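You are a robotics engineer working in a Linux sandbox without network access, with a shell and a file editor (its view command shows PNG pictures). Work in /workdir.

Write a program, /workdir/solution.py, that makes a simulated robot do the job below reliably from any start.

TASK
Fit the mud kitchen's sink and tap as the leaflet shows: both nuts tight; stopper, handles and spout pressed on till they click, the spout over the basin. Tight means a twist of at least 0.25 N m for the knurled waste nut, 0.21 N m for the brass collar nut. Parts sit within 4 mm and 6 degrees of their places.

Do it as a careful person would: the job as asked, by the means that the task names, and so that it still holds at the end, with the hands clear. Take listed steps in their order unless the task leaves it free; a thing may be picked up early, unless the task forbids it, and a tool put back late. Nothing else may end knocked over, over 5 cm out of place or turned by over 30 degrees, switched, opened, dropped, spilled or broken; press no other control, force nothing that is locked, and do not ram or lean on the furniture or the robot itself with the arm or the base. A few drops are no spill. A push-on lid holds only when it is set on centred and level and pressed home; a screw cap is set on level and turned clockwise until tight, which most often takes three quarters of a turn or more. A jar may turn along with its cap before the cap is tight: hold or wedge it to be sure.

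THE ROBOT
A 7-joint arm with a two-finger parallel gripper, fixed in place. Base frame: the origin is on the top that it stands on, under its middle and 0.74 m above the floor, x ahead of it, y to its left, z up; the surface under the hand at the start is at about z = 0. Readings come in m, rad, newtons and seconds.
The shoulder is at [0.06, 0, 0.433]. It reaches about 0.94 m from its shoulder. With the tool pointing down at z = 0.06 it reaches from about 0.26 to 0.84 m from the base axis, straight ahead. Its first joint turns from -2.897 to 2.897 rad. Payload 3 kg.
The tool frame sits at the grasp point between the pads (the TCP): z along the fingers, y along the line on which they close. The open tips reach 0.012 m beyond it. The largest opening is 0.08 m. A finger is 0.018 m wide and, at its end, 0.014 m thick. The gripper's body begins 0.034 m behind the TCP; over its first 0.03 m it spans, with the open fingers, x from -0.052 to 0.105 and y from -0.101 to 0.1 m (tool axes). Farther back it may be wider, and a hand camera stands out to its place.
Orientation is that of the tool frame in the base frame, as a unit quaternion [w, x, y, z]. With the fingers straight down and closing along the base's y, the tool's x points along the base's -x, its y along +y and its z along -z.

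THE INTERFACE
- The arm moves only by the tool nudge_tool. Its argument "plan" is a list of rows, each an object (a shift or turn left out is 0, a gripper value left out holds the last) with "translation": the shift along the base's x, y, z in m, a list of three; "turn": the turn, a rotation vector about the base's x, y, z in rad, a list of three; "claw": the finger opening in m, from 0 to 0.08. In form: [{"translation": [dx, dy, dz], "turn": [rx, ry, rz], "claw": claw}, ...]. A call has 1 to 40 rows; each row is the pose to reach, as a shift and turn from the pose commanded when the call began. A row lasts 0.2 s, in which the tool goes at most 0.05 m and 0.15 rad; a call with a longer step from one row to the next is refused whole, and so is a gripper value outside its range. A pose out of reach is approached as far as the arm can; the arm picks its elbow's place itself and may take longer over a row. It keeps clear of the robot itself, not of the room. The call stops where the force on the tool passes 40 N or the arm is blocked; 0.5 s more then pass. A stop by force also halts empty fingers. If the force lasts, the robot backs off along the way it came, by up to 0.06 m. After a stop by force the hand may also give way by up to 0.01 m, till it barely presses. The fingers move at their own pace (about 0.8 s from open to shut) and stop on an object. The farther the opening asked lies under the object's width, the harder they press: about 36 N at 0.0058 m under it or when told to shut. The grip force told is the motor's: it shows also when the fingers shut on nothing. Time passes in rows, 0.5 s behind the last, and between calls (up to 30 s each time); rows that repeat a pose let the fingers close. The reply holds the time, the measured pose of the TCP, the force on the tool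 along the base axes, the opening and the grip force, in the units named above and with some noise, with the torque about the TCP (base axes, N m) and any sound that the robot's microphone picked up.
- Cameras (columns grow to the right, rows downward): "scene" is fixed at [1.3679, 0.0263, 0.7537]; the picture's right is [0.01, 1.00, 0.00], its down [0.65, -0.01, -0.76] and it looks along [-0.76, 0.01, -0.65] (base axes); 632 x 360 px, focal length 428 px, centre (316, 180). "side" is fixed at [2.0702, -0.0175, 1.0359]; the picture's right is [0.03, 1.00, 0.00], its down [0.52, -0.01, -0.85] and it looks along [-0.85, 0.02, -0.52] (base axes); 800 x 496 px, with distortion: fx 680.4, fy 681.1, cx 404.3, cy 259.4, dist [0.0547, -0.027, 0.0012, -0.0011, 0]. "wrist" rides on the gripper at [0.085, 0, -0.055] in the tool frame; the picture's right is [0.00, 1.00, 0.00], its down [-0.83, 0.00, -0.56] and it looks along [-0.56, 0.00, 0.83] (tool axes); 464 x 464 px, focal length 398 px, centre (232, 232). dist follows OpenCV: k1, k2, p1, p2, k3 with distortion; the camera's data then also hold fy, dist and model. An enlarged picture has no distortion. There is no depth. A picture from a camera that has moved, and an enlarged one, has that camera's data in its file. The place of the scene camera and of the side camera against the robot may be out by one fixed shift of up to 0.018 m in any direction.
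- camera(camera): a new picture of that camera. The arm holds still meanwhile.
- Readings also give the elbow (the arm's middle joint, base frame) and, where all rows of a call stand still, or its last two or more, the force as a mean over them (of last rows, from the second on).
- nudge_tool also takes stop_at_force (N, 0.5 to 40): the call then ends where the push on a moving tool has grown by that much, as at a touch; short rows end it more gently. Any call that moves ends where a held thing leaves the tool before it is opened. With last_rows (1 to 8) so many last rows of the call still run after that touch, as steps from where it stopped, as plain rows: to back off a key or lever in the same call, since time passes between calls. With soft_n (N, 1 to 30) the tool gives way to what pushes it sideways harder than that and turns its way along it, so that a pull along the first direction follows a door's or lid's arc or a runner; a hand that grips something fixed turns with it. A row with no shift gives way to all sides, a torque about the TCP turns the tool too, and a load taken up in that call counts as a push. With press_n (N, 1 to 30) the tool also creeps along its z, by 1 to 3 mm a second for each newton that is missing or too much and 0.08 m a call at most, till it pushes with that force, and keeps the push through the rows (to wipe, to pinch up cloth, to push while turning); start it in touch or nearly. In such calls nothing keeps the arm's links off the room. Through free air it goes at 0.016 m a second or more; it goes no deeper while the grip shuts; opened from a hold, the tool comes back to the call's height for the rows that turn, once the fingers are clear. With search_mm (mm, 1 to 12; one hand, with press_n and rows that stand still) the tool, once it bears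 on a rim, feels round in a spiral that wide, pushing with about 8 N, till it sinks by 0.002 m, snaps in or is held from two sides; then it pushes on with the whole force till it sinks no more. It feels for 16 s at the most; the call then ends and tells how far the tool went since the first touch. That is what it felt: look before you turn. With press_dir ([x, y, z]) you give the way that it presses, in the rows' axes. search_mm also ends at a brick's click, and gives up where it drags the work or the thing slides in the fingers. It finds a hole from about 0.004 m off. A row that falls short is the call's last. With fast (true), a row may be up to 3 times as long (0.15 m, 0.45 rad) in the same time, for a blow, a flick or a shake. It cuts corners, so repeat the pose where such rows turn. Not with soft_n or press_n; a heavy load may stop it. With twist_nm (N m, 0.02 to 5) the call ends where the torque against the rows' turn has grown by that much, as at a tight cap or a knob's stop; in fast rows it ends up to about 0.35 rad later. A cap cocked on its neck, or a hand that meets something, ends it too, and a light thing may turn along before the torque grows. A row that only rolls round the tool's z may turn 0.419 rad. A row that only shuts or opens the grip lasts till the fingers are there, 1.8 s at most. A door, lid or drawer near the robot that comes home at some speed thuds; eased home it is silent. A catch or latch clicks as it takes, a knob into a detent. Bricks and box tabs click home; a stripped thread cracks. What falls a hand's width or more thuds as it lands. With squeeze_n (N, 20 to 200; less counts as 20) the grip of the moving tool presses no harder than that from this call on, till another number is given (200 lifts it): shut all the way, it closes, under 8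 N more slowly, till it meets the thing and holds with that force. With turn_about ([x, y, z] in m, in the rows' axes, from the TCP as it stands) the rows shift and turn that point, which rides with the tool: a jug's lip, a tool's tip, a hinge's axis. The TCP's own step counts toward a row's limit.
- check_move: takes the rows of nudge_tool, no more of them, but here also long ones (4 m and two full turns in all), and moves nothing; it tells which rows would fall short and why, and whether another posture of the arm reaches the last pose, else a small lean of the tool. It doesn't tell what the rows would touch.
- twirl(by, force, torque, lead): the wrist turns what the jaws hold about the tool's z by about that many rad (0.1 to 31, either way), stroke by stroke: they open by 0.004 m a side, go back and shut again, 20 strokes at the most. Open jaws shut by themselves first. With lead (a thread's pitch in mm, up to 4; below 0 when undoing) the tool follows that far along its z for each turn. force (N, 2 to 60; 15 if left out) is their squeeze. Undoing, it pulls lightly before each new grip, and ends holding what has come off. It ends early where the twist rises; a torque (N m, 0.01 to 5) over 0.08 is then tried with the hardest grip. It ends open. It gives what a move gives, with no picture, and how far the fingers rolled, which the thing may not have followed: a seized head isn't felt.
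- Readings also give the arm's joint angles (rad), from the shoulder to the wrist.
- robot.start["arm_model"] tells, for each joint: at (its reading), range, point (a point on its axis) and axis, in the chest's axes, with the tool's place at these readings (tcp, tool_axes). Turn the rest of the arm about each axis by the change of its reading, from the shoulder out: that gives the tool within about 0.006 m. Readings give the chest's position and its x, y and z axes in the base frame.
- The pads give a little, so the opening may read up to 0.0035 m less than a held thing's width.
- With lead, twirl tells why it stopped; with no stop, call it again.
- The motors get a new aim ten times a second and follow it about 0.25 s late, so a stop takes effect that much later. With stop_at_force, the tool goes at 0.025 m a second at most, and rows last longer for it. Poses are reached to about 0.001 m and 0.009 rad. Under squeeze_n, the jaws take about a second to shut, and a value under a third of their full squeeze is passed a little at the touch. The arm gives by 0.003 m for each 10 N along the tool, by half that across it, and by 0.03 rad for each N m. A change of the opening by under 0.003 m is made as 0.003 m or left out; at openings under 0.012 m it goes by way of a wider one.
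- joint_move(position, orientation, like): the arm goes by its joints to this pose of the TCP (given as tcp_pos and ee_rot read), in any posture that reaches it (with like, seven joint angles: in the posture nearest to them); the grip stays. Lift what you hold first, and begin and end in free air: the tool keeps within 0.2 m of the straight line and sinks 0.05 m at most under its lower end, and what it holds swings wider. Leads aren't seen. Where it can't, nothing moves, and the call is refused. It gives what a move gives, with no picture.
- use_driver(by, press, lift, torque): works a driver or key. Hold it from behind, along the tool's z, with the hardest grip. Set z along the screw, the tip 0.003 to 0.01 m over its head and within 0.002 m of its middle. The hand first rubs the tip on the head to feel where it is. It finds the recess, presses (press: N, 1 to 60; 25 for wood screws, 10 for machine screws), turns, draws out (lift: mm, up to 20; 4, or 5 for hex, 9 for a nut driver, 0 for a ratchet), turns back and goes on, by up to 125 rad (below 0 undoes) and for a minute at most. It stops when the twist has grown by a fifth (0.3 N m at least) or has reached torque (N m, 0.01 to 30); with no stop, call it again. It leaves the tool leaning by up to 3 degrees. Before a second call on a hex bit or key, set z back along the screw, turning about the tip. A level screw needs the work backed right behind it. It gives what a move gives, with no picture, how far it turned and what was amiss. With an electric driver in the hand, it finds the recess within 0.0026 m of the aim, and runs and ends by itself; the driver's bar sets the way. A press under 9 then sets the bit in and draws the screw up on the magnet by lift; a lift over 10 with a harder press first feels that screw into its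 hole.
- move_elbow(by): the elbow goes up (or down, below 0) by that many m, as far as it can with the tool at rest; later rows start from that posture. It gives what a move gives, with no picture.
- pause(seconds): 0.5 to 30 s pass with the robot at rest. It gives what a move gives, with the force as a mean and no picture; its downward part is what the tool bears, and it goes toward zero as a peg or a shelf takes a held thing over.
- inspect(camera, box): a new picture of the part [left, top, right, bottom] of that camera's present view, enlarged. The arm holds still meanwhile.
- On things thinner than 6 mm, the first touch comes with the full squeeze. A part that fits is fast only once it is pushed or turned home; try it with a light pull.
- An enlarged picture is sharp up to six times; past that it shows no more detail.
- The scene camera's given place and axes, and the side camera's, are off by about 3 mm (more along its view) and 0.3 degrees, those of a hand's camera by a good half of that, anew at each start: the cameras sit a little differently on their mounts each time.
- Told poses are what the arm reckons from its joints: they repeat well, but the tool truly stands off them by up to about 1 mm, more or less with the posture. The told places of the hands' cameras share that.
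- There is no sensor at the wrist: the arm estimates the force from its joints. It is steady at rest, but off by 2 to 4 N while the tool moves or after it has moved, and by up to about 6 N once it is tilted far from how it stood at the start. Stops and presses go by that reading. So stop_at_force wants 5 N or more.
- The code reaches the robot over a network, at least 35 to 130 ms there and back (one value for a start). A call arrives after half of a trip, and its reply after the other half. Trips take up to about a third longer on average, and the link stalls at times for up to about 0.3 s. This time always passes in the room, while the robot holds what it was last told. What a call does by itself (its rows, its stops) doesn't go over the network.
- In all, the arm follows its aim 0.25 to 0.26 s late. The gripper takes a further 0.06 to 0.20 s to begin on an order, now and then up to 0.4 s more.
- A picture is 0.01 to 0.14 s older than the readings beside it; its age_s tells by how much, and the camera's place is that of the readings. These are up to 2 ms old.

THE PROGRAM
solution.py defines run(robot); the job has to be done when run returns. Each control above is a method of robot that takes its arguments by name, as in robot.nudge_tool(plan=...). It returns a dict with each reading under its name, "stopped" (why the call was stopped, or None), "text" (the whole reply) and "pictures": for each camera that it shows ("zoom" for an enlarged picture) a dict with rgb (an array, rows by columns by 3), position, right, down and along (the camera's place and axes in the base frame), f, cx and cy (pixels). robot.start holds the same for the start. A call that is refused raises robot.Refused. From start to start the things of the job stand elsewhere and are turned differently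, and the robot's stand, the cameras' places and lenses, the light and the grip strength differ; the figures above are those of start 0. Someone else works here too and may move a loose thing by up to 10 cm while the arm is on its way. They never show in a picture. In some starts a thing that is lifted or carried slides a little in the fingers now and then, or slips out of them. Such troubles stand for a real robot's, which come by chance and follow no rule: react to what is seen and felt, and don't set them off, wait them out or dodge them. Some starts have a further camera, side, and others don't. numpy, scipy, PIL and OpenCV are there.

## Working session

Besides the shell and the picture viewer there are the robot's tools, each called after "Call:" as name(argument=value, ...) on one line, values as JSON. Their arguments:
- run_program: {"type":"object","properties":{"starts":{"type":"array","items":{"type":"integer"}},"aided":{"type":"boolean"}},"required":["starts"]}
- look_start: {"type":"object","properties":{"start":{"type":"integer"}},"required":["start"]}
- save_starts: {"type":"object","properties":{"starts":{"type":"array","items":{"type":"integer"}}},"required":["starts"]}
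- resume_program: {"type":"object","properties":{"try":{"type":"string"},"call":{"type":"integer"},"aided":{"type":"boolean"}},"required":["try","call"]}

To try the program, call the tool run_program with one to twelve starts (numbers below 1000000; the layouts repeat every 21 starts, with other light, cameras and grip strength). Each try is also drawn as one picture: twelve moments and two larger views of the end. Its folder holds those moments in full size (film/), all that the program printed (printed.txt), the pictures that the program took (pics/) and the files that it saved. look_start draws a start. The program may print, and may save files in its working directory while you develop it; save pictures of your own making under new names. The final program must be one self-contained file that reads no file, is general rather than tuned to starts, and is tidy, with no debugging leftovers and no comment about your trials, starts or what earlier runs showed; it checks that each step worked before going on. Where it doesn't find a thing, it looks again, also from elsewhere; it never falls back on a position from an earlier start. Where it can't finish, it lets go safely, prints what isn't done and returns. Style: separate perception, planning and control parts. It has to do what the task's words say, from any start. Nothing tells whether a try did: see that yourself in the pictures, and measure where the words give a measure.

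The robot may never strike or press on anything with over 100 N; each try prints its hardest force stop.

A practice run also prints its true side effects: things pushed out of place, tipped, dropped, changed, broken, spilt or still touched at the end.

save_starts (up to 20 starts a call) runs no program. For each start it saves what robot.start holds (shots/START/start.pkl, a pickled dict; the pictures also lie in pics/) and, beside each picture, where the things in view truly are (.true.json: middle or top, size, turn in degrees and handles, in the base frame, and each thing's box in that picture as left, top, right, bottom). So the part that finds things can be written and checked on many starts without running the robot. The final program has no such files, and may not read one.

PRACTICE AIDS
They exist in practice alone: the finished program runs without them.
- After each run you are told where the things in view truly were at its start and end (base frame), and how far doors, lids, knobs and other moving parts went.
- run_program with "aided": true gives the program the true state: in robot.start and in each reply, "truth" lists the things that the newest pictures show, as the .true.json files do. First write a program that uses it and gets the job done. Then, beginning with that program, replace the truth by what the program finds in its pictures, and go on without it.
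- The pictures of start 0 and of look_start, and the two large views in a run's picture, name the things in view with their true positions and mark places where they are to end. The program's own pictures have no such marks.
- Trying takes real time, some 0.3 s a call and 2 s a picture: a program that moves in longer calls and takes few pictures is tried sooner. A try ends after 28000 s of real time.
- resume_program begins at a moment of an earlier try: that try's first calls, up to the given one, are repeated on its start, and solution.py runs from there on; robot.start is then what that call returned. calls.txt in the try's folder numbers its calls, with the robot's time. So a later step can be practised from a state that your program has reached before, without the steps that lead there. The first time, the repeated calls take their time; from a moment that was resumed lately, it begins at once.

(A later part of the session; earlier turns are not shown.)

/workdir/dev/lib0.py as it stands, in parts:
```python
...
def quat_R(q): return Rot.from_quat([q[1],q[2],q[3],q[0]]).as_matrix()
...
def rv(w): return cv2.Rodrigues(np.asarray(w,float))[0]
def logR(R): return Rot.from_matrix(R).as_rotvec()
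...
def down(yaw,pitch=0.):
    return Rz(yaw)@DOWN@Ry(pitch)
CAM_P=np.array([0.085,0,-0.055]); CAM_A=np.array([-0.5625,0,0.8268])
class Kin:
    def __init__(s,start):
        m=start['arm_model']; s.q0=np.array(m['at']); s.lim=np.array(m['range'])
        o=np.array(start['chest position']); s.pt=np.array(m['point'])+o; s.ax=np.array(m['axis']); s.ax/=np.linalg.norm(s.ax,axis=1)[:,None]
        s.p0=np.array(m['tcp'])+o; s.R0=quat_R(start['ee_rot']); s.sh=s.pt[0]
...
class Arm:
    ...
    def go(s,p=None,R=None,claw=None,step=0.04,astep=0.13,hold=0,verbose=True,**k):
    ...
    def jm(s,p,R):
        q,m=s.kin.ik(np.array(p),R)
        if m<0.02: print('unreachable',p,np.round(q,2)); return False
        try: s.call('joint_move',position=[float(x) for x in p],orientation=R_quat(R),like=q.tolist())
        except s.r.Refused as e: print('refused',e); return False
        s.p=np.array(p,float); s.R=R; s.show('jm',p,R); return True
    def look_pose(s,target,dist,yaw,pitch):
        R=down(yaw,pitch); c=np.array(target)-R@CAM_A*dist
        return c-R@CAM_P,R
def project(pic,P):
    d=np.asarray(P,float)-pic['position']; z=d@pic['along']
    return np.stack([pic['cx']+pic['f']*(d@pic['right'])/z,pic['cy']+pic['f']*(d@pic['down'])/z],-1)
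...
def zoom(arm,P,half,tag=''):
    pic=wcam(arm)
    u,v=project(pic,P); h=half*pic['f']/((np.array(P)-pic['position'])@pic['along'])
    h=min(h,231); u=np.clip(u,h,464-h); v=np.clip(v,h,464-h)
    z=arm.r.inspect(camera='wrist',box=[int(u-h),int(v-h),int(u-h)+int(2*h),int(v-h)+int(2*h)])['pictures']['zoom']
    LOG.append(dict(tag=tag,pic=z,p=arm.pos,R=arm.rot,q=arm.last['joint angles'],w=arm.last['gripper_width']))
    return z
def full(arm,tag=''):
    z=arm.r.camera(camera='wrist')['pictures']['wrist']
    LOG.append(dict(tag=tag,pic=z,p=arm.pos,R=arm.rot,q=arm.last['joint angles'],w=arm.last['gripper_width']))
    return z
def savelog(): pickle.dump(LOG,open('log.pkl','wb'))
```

View /workdir/v.png

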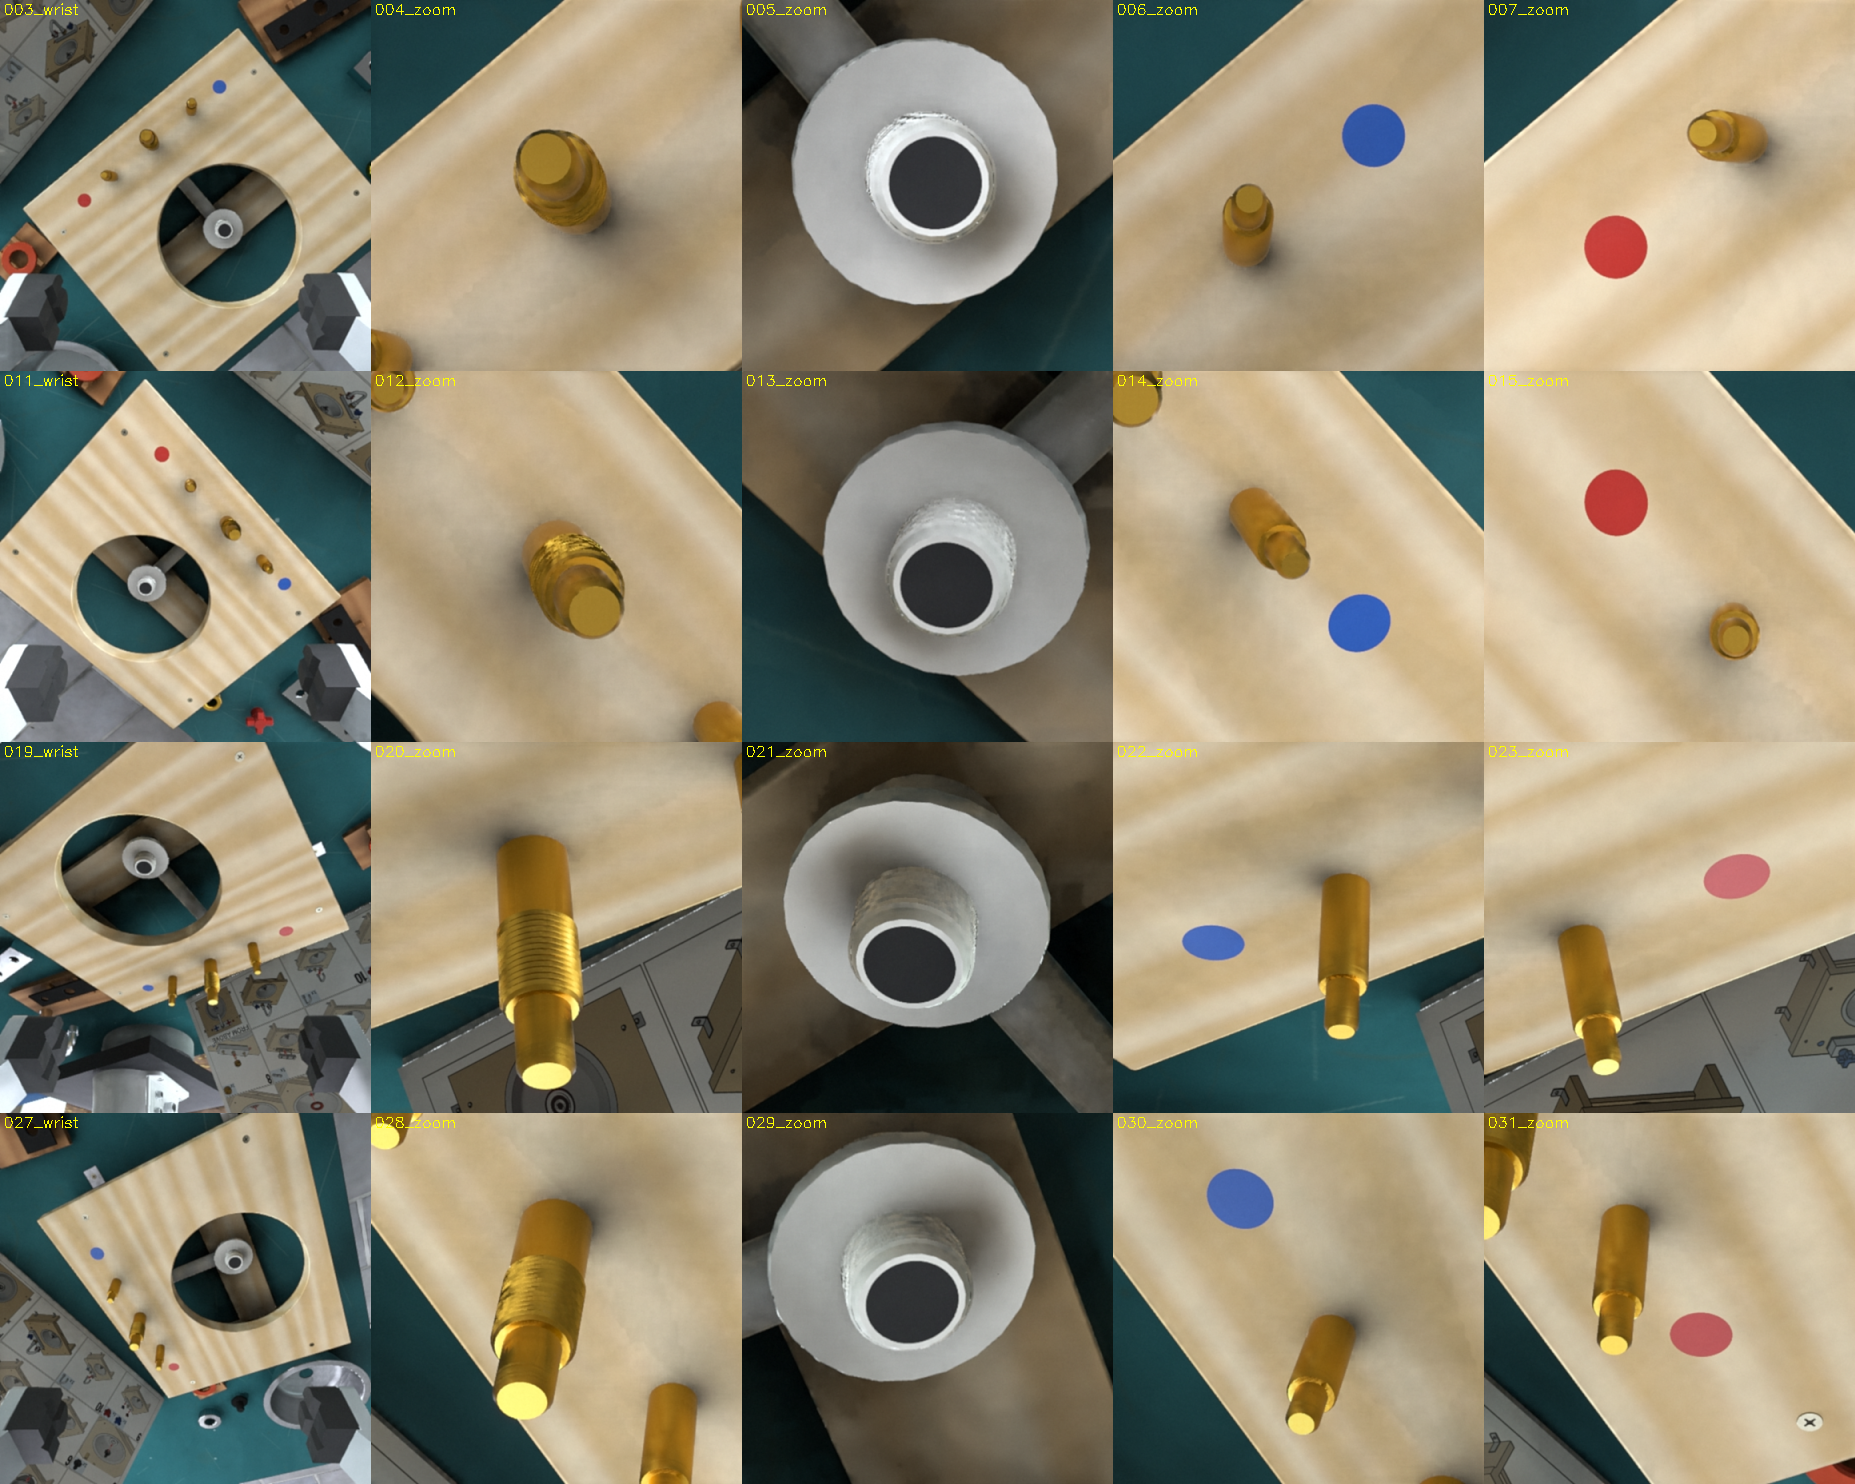

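```bash
cd /workdir; cat > dev/vis0.py <<'E'
from lib0 import *
from scipy.optimize import least_squares
from scipy.ndimage import gaussian_filter1d
def corrected(e,c):
    """picture e with camera correction c (shift, turn in the camera's own axes)"""
    p=e['pic']; A=np.c_[p['right'],p['down'],p['along']]; u,_,vt=np.linalg.svd(A); A=u@vt
    B=A@rv(c[3:6]); return dict(p,position=p['position']+A@c[:3],right=B[:,0],down=B[:,1],along=B[:,2])
def circle(c,r,n=72):
    a=np.linspace(0,2*np.pi,n,endpoint=False); d=np.c_[np.cos(a),np.sin(a),0*a]
    return np.asarray(c)+r*d,np.c_[-np.sin(a),np.cos(a),0*a]
def edges(pic,P,T,reach,feat=None):
    uv=project(pic,P); t=project(pic,P+1e-4*T)-uv; t/=np.linalg.norm(t,axis=1)[:,None]; n=np.c_[-t[:,1],t[:,0]]
    s=np.arange(-reach-3,reach+3.01,0.5); Q=(uv[:,None]+s[None,:,None]*n[:,None]-0.5).astype(np.float32)
    im=pic['rgb'].astype(np.float32)
    if feat: im=feat(im).astype(np.float32)
    pr=cv2.remap(im,Q[...,0],Q[...,1],cv2.INTER_LINEAR,borderMode=cv2.BORDER_REPLICATE)
    g=gaussian_filter1d(pr,2,axis=1,order=1); g=np.linalg.norm(g,axis=2) if g.ndim==3 else np.abs(g)
    g[:,:5]=0; g[:,-5:]=0
    k=g.argmax(1); i=np.arange(len(k)); a,b,c=g[i,k-1],g[i,k],g[i,np.minimum(k+1,len(s)-1)]
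    off=s[k]+0.25*(a-c)/np.minimum(a-2*b+c,-1e-6)
    ok=(uv>3).all(1)&(uv<461).all(1)&(b>1)
    return uv+off[:,None]*n,n,ok
def fitcircle(pics,x0,reaches=(25,10,4,3),feat=None,fix=None):
    x=np.array(x0,float)
    for re in reaches:
        obs=[edges(p,*circle(x[:3],x[3]),re,feat) for p in pics]
        def res(y): return np.concatenate([(((project(p,circle(y[:3],y[3])[0])-o[0])*o[1]).sum(1))[o[2]] for p,o in zip(pics,obs)]+([[(y[i]-x0[i])*1e7 for i in fix]] if fix else []))
        r=least_squares(res,x,loss='cauchy',f_scale=re/4,x_scale=1e-3); x=r.x
    return x,np.median(np.abs(r.fun))
def draw(pic,curves,col=(0,255,0),im=None):
    im=pic['rgb'].copy() if im is None else im
    for P in curves:
        uv=project(pic,P)-0.5
        cv2.polylines(im,[np.round(uv*16).astype(np.int32)],True,col,1,cv2.LINE_AA,4)
    return im
def sheet(ims,cols,sc=1.0,out='/workdir/v.png'):
    ims=[cv2.resize(i,None,fx=sc,fy=sc,interpolation=cv2.INTER_AREA if sc<1 else cv2.INTER_CUBIC) for i in ims]
    H=max(i.shape[0] for i in ims); W=max(i.shape[1] for i in ims)
    ims=[cv2.copyMakeBorder(i,0,H-i.shape[0],0,W-i.shape[1],0) for i in ims]
    while len(ims)%cols: ims.append(np.zeros_like(ims[0]))
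    cv2.imwrite(out,np.vstack([np.hstack(ims[r:r+cols]) for r in range(0,len(ims),cols)])[...,::-1])
E
cat > dev/m1.py <<'E'
from vis0 import *
np.set_printoptions(precision=2,suppress=True,linewidth=170)
L=pickle.load(open('/workdir/runs/005_start6/log.pkl','rb'))
print([ (e['tag'],round(e['pic']['f'])) for e in L[:5]])
for e in L[::5]: print((e['R'].T@(e['pic']['position']-e['p']))*1e3, e['R'].T@e['pic']['along']*100,e['R'].T@e['pic']['right']*100)
X={'red':[0.2993,-0.4534,0.094,0.0075],'blue':[0.2993,-0.2549,0.094,0.0075],'drain':[0.4344,-0.3543,0.0516,0.0085]}
F={'red':lambda im:np.log(im[...,0]+8)*100-np.log(im[...,1]+8)*100,'blue':lambda im:np.log(im[...,2]+8)*100-np.log(im[...,0]+8)*100,'drain':lambda im:im.mean(2)}
F={k:None for k in F}
obs=[]
for e in L:
    if e['tag'] in X:
        x,m=fitcircle([e['pic']],X[e['tag']],(20,10,4,3),F[e['tag']],fix=[2]); print(e['tag'],x*1e3,m)
        obs.append((e,x))
keys=list(X)
def res(v):
    out=[]
    for e,x in obs:
        k=keys.index(e['tag']); out.append((project(corrected(e,v[:6]),v[6+3*k:9+3*k])-project(e['pic'],x[:3]))/e['pic']['f']*0.35/0.0002)
    return np.r_[np.concatenate(out),v[:3]/0.002,v[3:6]/0.003]
r=least_squares(res,np.r_[np.zeros(6),np.concatenate([X[k][:3] for k in keys])],x_scale=1e-3)
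print(r.x*1e3); print(r.fun*0.2); print(np.sqrt(np.diag(np.linalg.inv(r.jac.T@r.jac)))*1e3)
c=r.x[:6]; np.save('/workdir/dev/c6.npy',c)
P=lambda t:[corrected(e,c) for e in L if e['tag']==t]
for k in keys: print(k,[a*1e3 for a in fitcircle(P(k),X[k])])
print('cutout',[a*1e3 for a in fitcircle(P('w')[:2],[0.4344,-0.3543,0.094,0.083],(6,3,2),fix=[2])])
print('flange',[a*1e3 for a in fitcircle(P('drain'),[0.4344,-0.3543,0.035,0.026],(15,8,3,2))])
print('mid top',[a*1e3 for a in fitcircle(P('mid'),[0.2993,-0.354,0.156,0.0047],(20,10,5,3))])
print('blue top',[a*1e3 for a in fitcircle(P('blue'),[0.2993,-0.299,0.136,0.003],(20,10,5,3))])
print('red top',[a*1e3 for a in fitcircle(P('red'),[0.2993,-0.409,0.136,0.003],(20,10,5,3))])
E
cd dev; python3 m1.py
```

```text
[('w', 398), ('mid', 1923), ('drain', 2675), ('blue', 1792), ('red', 1792)]
[ 84.91  -0.22 -56.28] [-56.31  -0.15  82.64] [ -0.   100.     0.18]
[ 85.45  -1.23 -55.85] [-56.08  -0.02  82.79] [  0.06 100.     0.06]
[ 85.85   0.1  -56.41] [-56.08   0.41  82.79] [  0.22 100.    -0.34]
[ 84.34   1.1  -56.02] [-56.34   0.    82.62] [  0.03 100.     0.02]
drain [ 434.04 -353.81   51.6     8.65] 0.04615154195158454
blue [ 299.09 -254.95   94.      7.82] 0.04156946374237558
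red [ 299.42 -453.18   94.      7.85] 0.04870594703677027
drain [ 434.96 -352.31   51.6    10.42] 1.6308015786850154
blue [ 300.55 -251.5    94.      7.84] 0.03358188820590246
red [ 300.96 -449.82   94.      7.84] 0.04390697109287484
drain [ 431.71 -353.08   51.6     9.52] 1.651208728883831
blue [ 298.88 -254.7    94.      0.18] 0.42290553134650855
red [ 295.11 -448.34   94.      7.94] 0.03845411651827879
drain [ 431.09 -354.33   51.6     8.69] 0.0493107964088145
blue [ 295.51 -255.06   94.      7.91] 0.04907713034282239
red [ 295.41 -455.16   94.      7.94] 0.061692115314589825
[   0.57   -3.26   -1.33   -2.8     0.12   -2.5   298.74 -451.21   95.56  297.32 -253.01   92.69  433.05 -353.05   49.71]
[-1.06  0.47 -0.2   0.46  0.37  0.18  0.41 -0.54  0.04 -1.16  0.21 -0.07 -1.03  0.38 -0.71  1.44  0.66  0.45  0.43 -0.23  0.53 -0.78  0.32 -0.6   0.06 -0.33 -0.13 -0.19
  0.01 -0.17]
[0.74 0.61 1.92 1.56 1.88 2.74 0.46 0.55 0.38 0.43 0.56 0.37 0.4  0.26 0.42]
red [array([ 298.56, -451.09,   96.62,    7.83]), np.float64(579.4288130611891)]
blue [array([ 297.5 , -252.91,   94.97,    7.88]), np.float64(1066.1869087121345)]
drain [array([ 432.91, -351.71,   52.54,    8.66]), np.float64(1393.6986615088078)]
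cutout [array([ 434.02, -351.34,   94.  ,   81.53]), np.float64(529.9905444293179)]
flange [array([ 432.73, -351.77,   37.33,   25.71]), np.float64(1687.0537569894773)]
mid top [array([ 297.95, -352.04,  151.88,    5.07]), np.float64(1119.642449081181)]
blue top [array([ 298.58, -296.59,  134.35,    4.92]), np.float64(2010.4123180723157)]
red top [array([ 298.27, -409.61,  135.6 ,    3.1 ]), np.float64(1499.7382417665335)]
```

```bash
cd /workdir/dev; cat > m2.py <<'E'
from vis0 import *
np.set_printoptions(precision=2,suppress=True,linewidth=170)
L=pickle.load(open('/workdir/runs/005_start6/log.pkl','rb'))
ca=CAM_A/np.linalg.norm(CAM_A); M=np.c_[[0,1,0],np.cross(ca,[0,1,0]),ca]
def d(p,pos,R):
    A=np.c_[p['right'],p['down'],p['along']]; e=p['position']-pos-R@CAM_P; w=logR(A@(R@M).T)
    return 'world',e*1e3,w*1e3,'tool',R.T@e*1e3,R.T@w*1e3
for e in L: print(*d(e['pic'],e['p'],e['R']))
for i in range(20):
    s=pickle.load(open(f'/workdir/shots/{i}/start.pkl','rb'))
    print(i,*d(s['pictures']['wrist'],np.array(s['tcp_pos']),quat_R(s['ee_rot']))[:3],s['pictures']['wrist']['f'])
E
python3 m2.py
```

```text
world [ 0.47 -0.68  1.01] [-1.58  0.48  1.02] tool [-0.09 -0.22 -1.28] [ 1.83 -0.65  0.03]
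world [ 0.47 -0.68  1.01] [-1.54  0.45  1.02] tool [-0.09 -0.22 -1.28] [ 1.79 -0.65 -0.  ]
world [ 0.47 -0.68  1.01] [-1.49  0.45  1.02] tool [-0.09 -0.22 -1.28] [ 1.76 -0.62 -0.02]
world [ 0.47 -0.68  1.01] [-1.54  0.45  1.02] tool [-0.09 -0.22 -1.28] [ 1.79 -0.65 -0.  ]
world [ 0.47 -0.68  1.01] [-1.54  0.45  1.02] tool [-0.09 -0.22 -1.28] [ 1.79 -0.65 -0.  ]
world [ 0.76 -0.99  0.94] [-1.75  1.11  0.81] tool [ 0.45 -1.23 -0.85] [ 0.64  2.03 -0.65]
world [ 0.76 -0.99  0.94] [-1.75  1.11  0.81] tool [ 0.45 -1.23 -0.85] [ 0.64  2.03 -0.65]
world [ 0.76 -0.99  0.94] [-1.75  1.11  0.81] tool [ 0.45 -1.23 -0.85] [ 0.64  2.03 -0.65]
world [ 0.76 -0.99  0.94] [-1.75  1.11  0.81] tool [ 0.45 -1.23 -0.85] [ 0.64  2.03 -0.65]
world [ 0.76 -0.99  0.94] [-1.75  1.11  0.81] tool [ 0.45 -1.23 -0.85] [ 0.64  2.03 -0.65]
world [ 0.86 -0.72  1.21] [-3.55 -0.03  2.83] tool [ 0.85  0.1  -1.41] [-3.41  2.02 -2.21]
world [ 0.86 -0.72  1.21] [-3.55 -0.03  2.83] tool [ 0.85  0.1  -1.41] [-3.41  2.02 -2.21]
world [ 0.86 -0.72  1.21] [-3.55 -0.03  2.83] tool [ 0.85  0.1  -1.41] [-3.41  2.02 -2.21]
world [ 0.86 -0.72  1.21] [-3.55 -0.03  2.83] tool [ 0.85  0.1  -1.41] [-3.41  2.02 -2.21]
world [ 0.86 -0.72  1.21] [-3.53 -0.    2.83] tool [ 0.85  0.1  -1.41] [-3.41  1.98 -2.21]
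world [ 0.73 -1.07  1.02] [-0.92  0.65  0.28] tool [-0.66  1.1  -1.02] [ 0.21 -1.1  -0.28]
world [ 0.73 -1.07  1.02] [-0.94  0.6   0.28] tool [-0.66  1.1  -1.02] [ 0.16 -1.1  -0.28]
world [ 0.73 -1.07  1.02] [-0.94  0.6   0.28] tool [-0.66  1.1  -1.02] [ 0.16 -1.1  -0.28]
world [ 0.73 -1.07  1.02] [-0.94  0.57  0.24] tool [-0.66  1.1  -1.02] [ 0.13 -1.09 -0.24]
world [ 0.73 -1.07  1.02] [-0.94  0.6   0.28] tool [-0.66  1.1  -1.02] [ 0.16 -1.1  -0.28]
0 world [ 1.1 -0.2  0.6] [-1.23 -0.06  0.22] 397.8
1 world [-0.3   1.07  0.8 ] [ 0.13 -0.86 -1.51] 397.8
2 world [0.9 0.  0.9] [-0.6  -0.72 -1.61] 397.8
3 world [-0.7   1.07  0.6 ] [-0.77  2.3  -1.24] 397.8
4 world [-1.12 -0.03  0.96] [ 0.1  -0.89 -1.37] 397.8
5 world [ 1.1 -0.2  1.1] [-1.57 -0.94  1.72] 397.8
6 world [ 0.5 -0.8  0.8] [-1.08  1.22  0.44] 397.8
7 world [-0.3  0.6  0.9] [ 1.17 -1.   -0.04] 397.8
8 world [-1.1  0.5  0.9] [-1.61  0.36  0.98] 397.8
9 world [0.9 0.2 1. ] [0.74 1.36 0.92] 397.8
10 world [ 0.6 -0.9  0.8] [-0.03 -0.72 -3.25] 397.8
11 world [ 0.  -1.   1.2] [ 1.67 -0.22  0.15] 397.8
12 world [-0.9   0.33  0.5 ] [0.11 1.5  1.11] 397.8
13 world [-0.8 -0.7  0.8] [-1.    2.02 -0.31] 397.8
14 world [1.2 0.1 0.8] [ 1.4  -1.3   1.31] 397.8
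15 world [-0.9  0.1  0.6] [-0.62  0.28  0.79] 397.8
16 world [0.21 0.69 0.97] [ 0.26 -0.8   0.32] 397.8
17 world [-0.8   0.49  0.7 ] [-0.05 -0.   -1.9 ] 397.8
18 world [0.89 0.3  1.23] [ 0.4  -0.2   1.21] 397.8
19 world [-0.41  0.79  0.73] [ 1.57 -1.14  0.18] 397.8
```

```bash
cd /workdir/dev; cat >> vis0.py <<'E'
def blob(pic,P,r,cls):
    im=cv2.GaussianBlur(pic['rgb'].astype(np.float32),(0,0),1.5); R,G,B=im[...,0],im[...,1],im[...,2]
    m={'red':(R>1.45*G)&(R>1.45*B)&(G<1.25*B),'blue':(B>1.3*R)&(B>1.25*G),'drain':(im.mean(2)<75)&(np.abs(R-B)<14)}[cls]
    n,lab,st,ce=cv2.connectedComponentsWithStats(m.astype(np.uint8)); uv=project(pic,P)
    k=min([i for i in range(1,n) if st[i,4]>300],key=lambda i:np.hypot(*(ce[i]-uv)))
    u,v=ce[k]+0.5; d=pic['along']+pic['right']*(u-pic['cx'])/pic['f']+pic['down']*(v-pic['cy'])/pic['f']
    return pic['position']+d*(P[2]-pic['position'][2])/d[2]
def cam2(e,c):
    p=e['pic']; A=np.c_[p['right'],p['down'],p['along']]; u,_,vt=np.linalg.svd(A); A=u@vt
    B=rv(c[6:9])@A@rv(c[3:6]); return dict(p,position=e['p']+e['R']@(CAM_P+c[:3]),right=B[:,0],down=B[:,1],along=B[:,2])
E
cat > m1.py <<'E'
from vis0 import *
np.set_printoptions(precision=2,suppress=True,linewidth=170)
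L=pickle.load(open('/workdir/runs/005_start6/log.pkl','rb'))
X={'red':[0.2993,-0.4534,0.094,0.0079],'blue':[0.2993,-0.2549,0.094,0.0079],'drain':[0.4344,-0.3543,0.0516,0.0087]}
obs=[]
for e in L:
    if e['tag'] in X:
        x0=np.array(X[e['tag']]); x0[:3]=blob(e['pic'],x0[:3],x0[3],e['tag'])
        x,m=fitcircle([e['pic']],x0,(4,3),None,fix=[2]); print(e['tag'],x*1e3,m)
        obs.append((e,x))
keys=list(X)
for name,sig in (('all',[2,2,2,3,3,3,3,3,3]),('no mount',[.01]*6+[3,3,3]),('no mount rot',[2]*3+[.01]*3+[3,3,3]),('no mount shift',[.01]*3+[3]*3+[3,3,3])):
    def res(v):
        out=[]
        for e,x in obs:
            k=keys.index(e['tag']); out.append((project(cam2(e,v[:9]),v[9+3*k:12+3*k])-project(e['pic'],x[:3]))/e['pic']['f']*0.35/0.0002)
        return np.r_[np.concatenate(out),v[:9]/np.array(sig)*1e3]
    r=least_squares(res,np.r_[np.zeros(9),np.concatenate([X[k][:3] for k in keys])],x_scale=1e-3)
    print(name,r.cost,r.x*1e3); print(r.fun[:24]*0.2); print(np.sqrt(np.diag(np.linalg.inv(r.jac.T@r.jac)))*1e3)
E
python3 m1.py
```

```text
drain [ 434.04 -353.81   51.6     8.65] 0.050166552273073026
blue [ 299.09 -254.95   94.      7.82] 0.0425507748320089
red [ 299.42 -453.18   94.      7.85] 0.052230878637776396
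drain [ 435.69 -350.37   51.6     8.66] 0.042015324781667376
blue [ 300.55 -251.5    94.      7.84] 0.034178292775446886
red [ 300.96 -449.82   94.      7.84] 0.04385327209925309
drain [ 431.08 -348.59   51.6     8.68] 0.047236092012163784
blue [ 294.39 -248.18   94.      7.92] 0.03573113920637879
red [ 295.11 -448.34   94.      7.94] 0.03627645401798491
drain [ 431.09 -354.33   51.6     8.69] 0.04895690798375031
blue [ 295.51 -255.06   94.      7.91] 0.04963858965297111
red [ 295.41 -455.16   94.      7.94] 0.06234728797913887
all 1.4787138820613344 [   1.41    0.59    0.48    2.89    1.17    0.63    1.2    -0.31   -0.78  297.78 -449.5    93.55  297.55 -251.31   93.43  432.39 -350.28   50.74]
[-0.03 -0.02 -0.01  0.01  0.03  0.01 -0.02  0.02  0.09  0.02 -0.02 -0.05 -0.04 -0.02 -0.03 -0.06  0.    0.07 -0.03  0.02  0.04  0.04  0.03 -0.08]
[1.21 0.74 1.63 1.6  1.93 2.79 1.04 1.43 1.   0.66 0.72 0.53 0.65 0.68 0.49 0.67 0.51 0.42]
no mount 184.40169781689409 [   0.01    0.      0.01    0.      0.      0.     -0.54    7.6     6.14  297.63 -449.92  100.15  295.76 -254.58   99.04  429.25 -351.32   55.9 ]
[ 0.96 -1.07  1.08 -1.58  0.78 -1.14 -0.9  -0.65 -0.32 -0.57 -1.21 -1.04  0.09  0.02  0.19 -0.53 -0.44  0.49  0.22  0.3   0.91  0.62  0.53 -0.11]
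[0.01 0.01 0.01 0.01 0.01 0.01 0.95 1.35 0.46 0.46 0.36 0.35 0.47 0.39 0.34 0.53 0.39 0.25]
no mount rot 3.7271240103541485 [   2.38    1.01    1.07    0.      0.      0.      1.57   -0.57   -0.62  297.82 -449.49   93.38  297.55 -251.2    93.45  432.5  -350.14   50.72]
[-0.04 -0.01  0.03 -0.   -0.01  0.05  0.01 -0.1   0.1   0.1  -0.05 -0.06 -0.11  0.03 -0.   -0.21  0.03  0.16  0.06  0.01 -0.03  0.14  0.05 -0.23]
[1.09 0.15 1.6  0.01 0.01 0.01 1.   1.41 0.98 0.57 0.7  0.51 0.6  0.66 0.48 0.67 0.42 0.41]
no mount shift 4.5017070668012895 [   0.      0.      0.      6.35    2.72   -1.13    0.82    0.13   -0.7   298.07 -449.57   93.84  297.33 -251.76   93.61  432.12 -350.24   50.96]
[ 0.02 -0.07 -0.04 -0.    0.09 -0.07 -0.07  0.13  0.08 -0.08 -0.04 -0.08  0.03 -0.09 -0.05  0.09 -0.05 -0.01 -0.12  0.07  0.14 -0.06  0.03  0.08]
[0.01 0.01 0.01 0.36 0.38 2.67 1.02 1.42 1.   0.56 0.45 0.51 0.55 0.48 0.47 0.56 0.5  0.38]
```

```bash
cd /workdir/dev; cat > m3.py <<'E'
from vis0 import *
np.set_printoptions(precision=2,suppress=True,linewidth=170)
L=pickle.load(open('/workdir/runs/005_start6/log.pkl','rb'))
c=np.array([1.41,0.59,0.48,2.89,1.17,0.63,1.2,-0.31,-0.78])*1e-3; np.save('c6.npy',c)
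P=lambda t:[cam2(e,c) for e in L if e['tag']==t]
M=np.array([0.29766,-0.3504,0.0935]); D=np.array([0.43239,-0.35028,0.0507])
print('cutout',[a*1e3 for a in fitcircle(P('w')[:2],[D[0],D[1],0.0935,0.083],(4,3,2),fix=[2])])
print('flange',[a*1e3 for a in fitcircle(P('drain'),[D[0],D[1],0.035,0.026],(15,8,3,2))])
print('mid top',[a*1e3 for a in fitcircle(P('mid'),[M[0],M[1],0.152,0.005],(20,10,5,3))])
print('blue top',[a*1e3 for a in fitcircle(P('blue')[2:],[M[0],M[1]+0.055,0.135,0.003],(10,5,3))])
print('red top',[a*1e3 for a in fitcircle(P('red')[2:],[M[0],M[1]-0.055,0.135,0.003],(10,5,3))])
def ortho(pic,O,U,V,ur,vr,s):
    u=np.arange(ur[0],ur[1],s); v=np.arange(vr[0],vr[1],s); G=O+u[None,:,None]*U+v[:,None,None]*V
    q=(project(pic,G)-0.5).astype(np.float32); im=cv2.remap(pic['rgb'],q[...,0],q[...,1],cv2.INTER_CUBIC)
    return im
ims=[]
def cyl(c,r,z): return circle([c[0],c[1],z],r)[0]
z0=0.0935
for p in P('mid')[2:]: ims.append(draw(p,[cyl(M,.008,z0),cyl(M,.009,z0+.025),cyl(M,.009,z0+.043),cyl(M,.006,z0+.043),cyl(M,.006,z0+.058)]))
B=M+[0,.055,0]
for p in P('blue')[2:3]: ims.append(draw(p,[cyl(B,.006,z0),cyl(B,.006,z0+.030),cyl(B,.004,z0+.030),cyl(B,.004,z0+.042)]))
for p in P('drain')[2:3]: ims.append(draw(p,[cyl(D,.026,.035),cyl(D,.012,.035),cyl(D,.012,.0505),cyl(D,.0087,.0507)]))
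sheet(ims,2,1.5)
for p in P('w')[:2]:
    im=ortho(p,np.array([D[0],D[1],z0]),np.array([0,1,0]),np.array([1,0,0]),(-.2,.2),(-.2,.15),.001)
    w=(im[...,0].astype(int)>im[...,2]+15)&(im[...,0]>150)
    print([ (np.where(w[r])[0][[0,-1]]-200) for r in (60,120,200)],[(np.where(w[:,r])[0][[0,-1]]-200) for r in (90,200,310)])
E
python3 m3.py
```

```text
cutout [array([ 433.02, -350.15,   93.5 ,   81.28]), np.float64(320.50228432864674)]
flange [array([ 432.32, -350.28,   35.52,   25.51]), np.float64(552.598690039625)]
mid top [array([ 297.67, -350.4 ,  150.03,    5.02]), np.float64(261.2026915090756)]
blue top [array([ 298.97, -293.99,  134.25,    3.07]), np.float64(126.53252507375642)]
red top [array([ 299.53, -404.94,  136.55,    2.98]), np.float64(209.57501987955268)]
[array([-190,  157]), array([-157,  157]), array([-157,  157])] [array([-172,  104]), array([-172,  104]), array([-172,  103])]
[array([-198,  157]), array([-158,  157]), array([-158,  157])] [array([-172,  104]), array([-172,  104]), array([-172,  103])]
```

View /workdir/v.png

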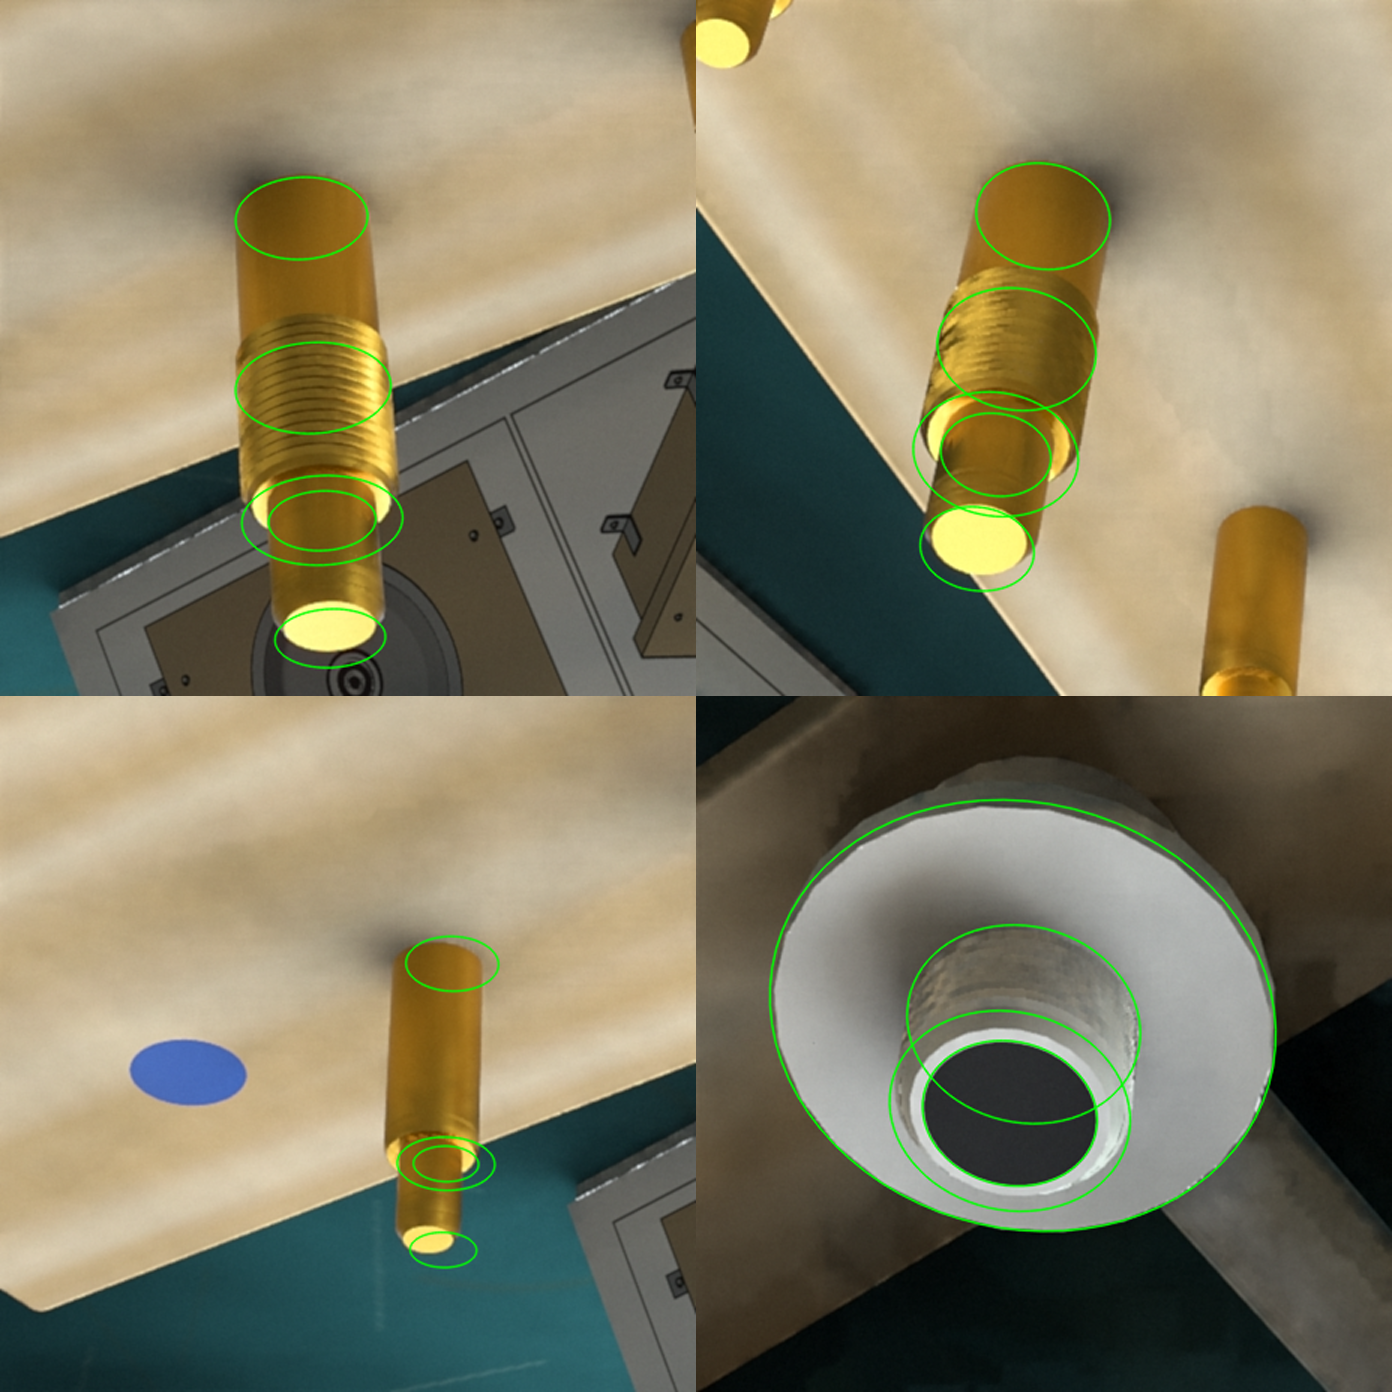

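```bash
cd /workdir/dev; cat >> vis0.py <<'E'
ca=CAM_A/np.linalg.norm(CAM_A); MOUNT=np.c_[[0,1,0],np.cross(ca,[0,1,0]),ca]
C6=np.array([1.41,0.59,0.48,2.89,1.17,0.63,1.2,-0.31,-0.78])*1e-3; W6=np.array([.68,-.85,1.0])*1e-3
def cam3(p,c=C6,w=W6):
    A=np.c_[p['right'],p['down'],p['along']]; u,_,vt=np.linalg.svd(A); A=rv(c[6:9])@u@vt
    R=A@MOUNT.T; B=A@rv(c[3:6]); tcp=p['position']-w-R@CAM_P
    return dict(p,position=tcp+R@(CAM_P+c[:3]),right=B[:,0],down=B[:,1],along=B[:,2],tcp=tcp,R=R)
def loadpic(run,n):
    import glob
    f=glob.glob(f'/workdir/runs/{run:03d}_*/pics/{n:03d}_*.png')[0]
    d={k:np.array(v) for k,v in json.load(open(f[:-3]+'json')).items()}; d['rgb']=cv2.imread(f)[...,::-1].copy(); return d
def ortho(pic,O,U,V,ur,vr,s):
    u=np.arange(ur[0],ur[1],s); v=np.arange(vr[0],vr[1],s); G=np.array(O)+u[None,:,None]*np.array(U)+v[:,None,None]*np.array(V)
    q=(project(pic,G)-0.5).astype(np.float32); return cv2.remap(pic['rgb'],q[...,0],q[...,1],cv2.INTER_CUBIC)
def plane(pic,u,v,z):
    d=pic['along']+pic['right']*(u-pic['cx'])/pic['f']+pic['down']*(v-pic['cy'])/pic['f']
    return pic['position']+d*(z-pic['position'][2])/d[2]
E
cat > m4.py <<'E'
from vis0 import *
np.set_printoptions(precision=2,suppress=True,linewidth=170)
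P=lambda *n:[cam3(loadpic(4,i)) for i in n]
def f(name,pics,x0,re=(8,5,3,2),fix=None):
    x,m=fitcircle(pics,x0,re,None,fix); print(name,x*1e3,round(m,2)); return x
ims=[]
p=P(18,21); c=plane(p[0],176/.8,202/.8,.013)
a=f('collar out',p,[*c,.0155]); b=f('collar in',p,[*c,.0092])
ims+=[draw(q,[circle(a[:3],a[3])[0],circle(b[:3],b[3])[0]]) for q in p]
p=P(47,50); c=plane(p[0],(912-742)/.8,(966-742)/.8,.018)
a=f('waste out',p,[*c,.022]); b=f('waste in',p,[*c,.0125])
ims+=[draw(q,[circle(a[:3],a[3])[0],circle(b[:3],b[3])[0]]) for q in p]
p=P(39); c=plane(p[0],103/.8,(943-742)/.8,.020)
a=f('seal out',p,[*c,.024],fix=[2]); b=f('seal in',p,[*c,.0135],fix=[2])
ims+=[draw(q,[circle(a[:3],a[3])[0],circle(b[:3],b[3])[0]]) for q in p]
p=P(11,15)
for u,v,r in ((814-742,197,.007),(924-742,190,.0095),(1034-742,183,.007)):
    c=plane(p[0],u/.8,v/.8,.02); a=f('bridge hole',p[:1],[*c,r],(4,3,2),fix=[2])
p=P(31,35)
for u,v,r in ((1206-1113,563-371,.007),(1295-1113,560-371,.0095),(1384-1113,555-371,.007)):
    c=plane(p[0],u/.8,v/.8,.025); a=f('gasket hole',p[:1],[*c,r],(4,3,2),fix=[2])
p=P(53,57); c=plane(p[0],(1630-1484)/.8,(988-742)/.8,.029); a=f('stopper top',p,[*c,.006])
ims+=[draw(q,[circle([a[0],a[1],z],r)[0] for z,r in ((.029,.006),(.027,.0075),(.011,.0075),(.011,.016),(.007,.017),(0,.012))]) for q in p]
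p=P(25,28); c=plane(p[0],(543-371)/.8,(558-371)/.8,.026); a=f('handle top',p,[*c,.0085])
ims+=[draw(q,[circle([a[0],a[1],z],r)[0] for z,r in ((.026,a[3]),(.012,.010),(0,.010),(.02,.022))]) for q in p]
p=P(60,63); c=np.array([.474,-.654,.061]); a=f('basin rim',p,[*c,.091],(12,6,3,2)); b=f('basin rim in',p,[*a[:3],.080],(8,6,3,2)); h=f('basin hole',p[:1],[a[0],a[1],.002,.0135],(8,6,3,2),fix=[2])
ims+=[draw(q,[circle(x[:3],x[3])[0] for x in (a,b,h)]+[circle([a[0],a[1],.002],.06)[0]]) for q in p]
sheet(ims,4,1.0)
L=pickle.load(open('/workdir/runs/005_start6/log.pkl','rb'))
Q=lambda t:[cam3(e['pic']) for e in L if e['tag']==t]
f('blue top',Q('blue')[1:],[.2976,-.2934,.1345,.003],(6,3,2)); f('red top',Q('red')[1:],[.2978,-.4074,.1345,.003],(6,3,2))
E
python3 m4.py
cat > e1.py <<'E'
def run(robot):
    a=Arm(robot)
    a.jm([0.5,-0.3,0.3],down(0.))
    for w in (0.08,0.05,0.03,0.0):
        a.go(claw=w,hold=5); full(a,'fingers')
    sc=robot.start['pictures']['scene']
    for yaw,pitch in ((0.85,0),(-0.72,0)):
        a.jm([0.55,-0.42,0.30],down(yaw,pitch)); a.go(claw=0.04,hold=3)
        u,v=project(sc,a.pos+[0,0,0.03]); print(u,v)
        robot.inspect(camera='scene',box=[int(u-130),max(0,int(v-75)),int(u+130),max(0,int(v-75))+150])
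    a.go(claw=0.08,hold=3)
    S=np.array([0.252,0.01,0.069])
    for yaw,pitch,dist in ((np.pi,-0.3,0.33),(np.pi-0.7,-0.2,0.36),(-np.pi/2,0.0,0.33),(np.pi/2,0.0,0.33),(0,0.6,0.36),(np.pi,0.3,0.3)):
        p,R=a.look_pose(S,dist,yaw,pitch)
        if a.jm(p,R): a.go(hold=1,verbose=False); zoom(a,S,0.085,'spout')
    savelog()
E
cat lib0.py e1.py > ../solution.py
```

```text
collar out [ 516.41 -128.84   11.41   15.74] 0.72
collar in [ 516.29 -129.06   11.07    9.12] 0.29
waste out [ 260.23 -692.59   19.78   22.5 ] 0.65
waste in [ 260.06 -693.25   18.73   12.1 ] 0.45
seal out [ 289.69 -589.14   20.     23.28] 0.55
seal in [ 289.69 -589.4    20.     13.47] 0.42
bridge hole [399.76 -47.26  20.     6.7 ] 0.35
bridge hole [394.68   9.5   20.     9.38] 0.21
bridge hole [389.72  66.11  20.     6.7 ] 0.21
gasket hole [ 282.04 -111.97   25.      7.03] 0.33
gasket hole [290.32 -55.38  25.     9.94] 0.31
gasket hole [299.06   0.92  25.     6.52] 0.09
stopper top [ 333.75 -670.99   30.36    5.91] 0.18
handle top [481.73 -52.35  25.87   8.88] 0.38
basin rim [ 474.22 -652.59   60.93   90.03] 0.26
basin rim in [ 474.15 -652.11   59.84   77.89] 0.48
basin hole [ 473.93 -653.77    2.     13.15] 0.06
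blue top [ 297.85 -292.94  133.49    3.05] 0.25
red top [ 297.92 -407.92  133.48    3.03] 0.35
```

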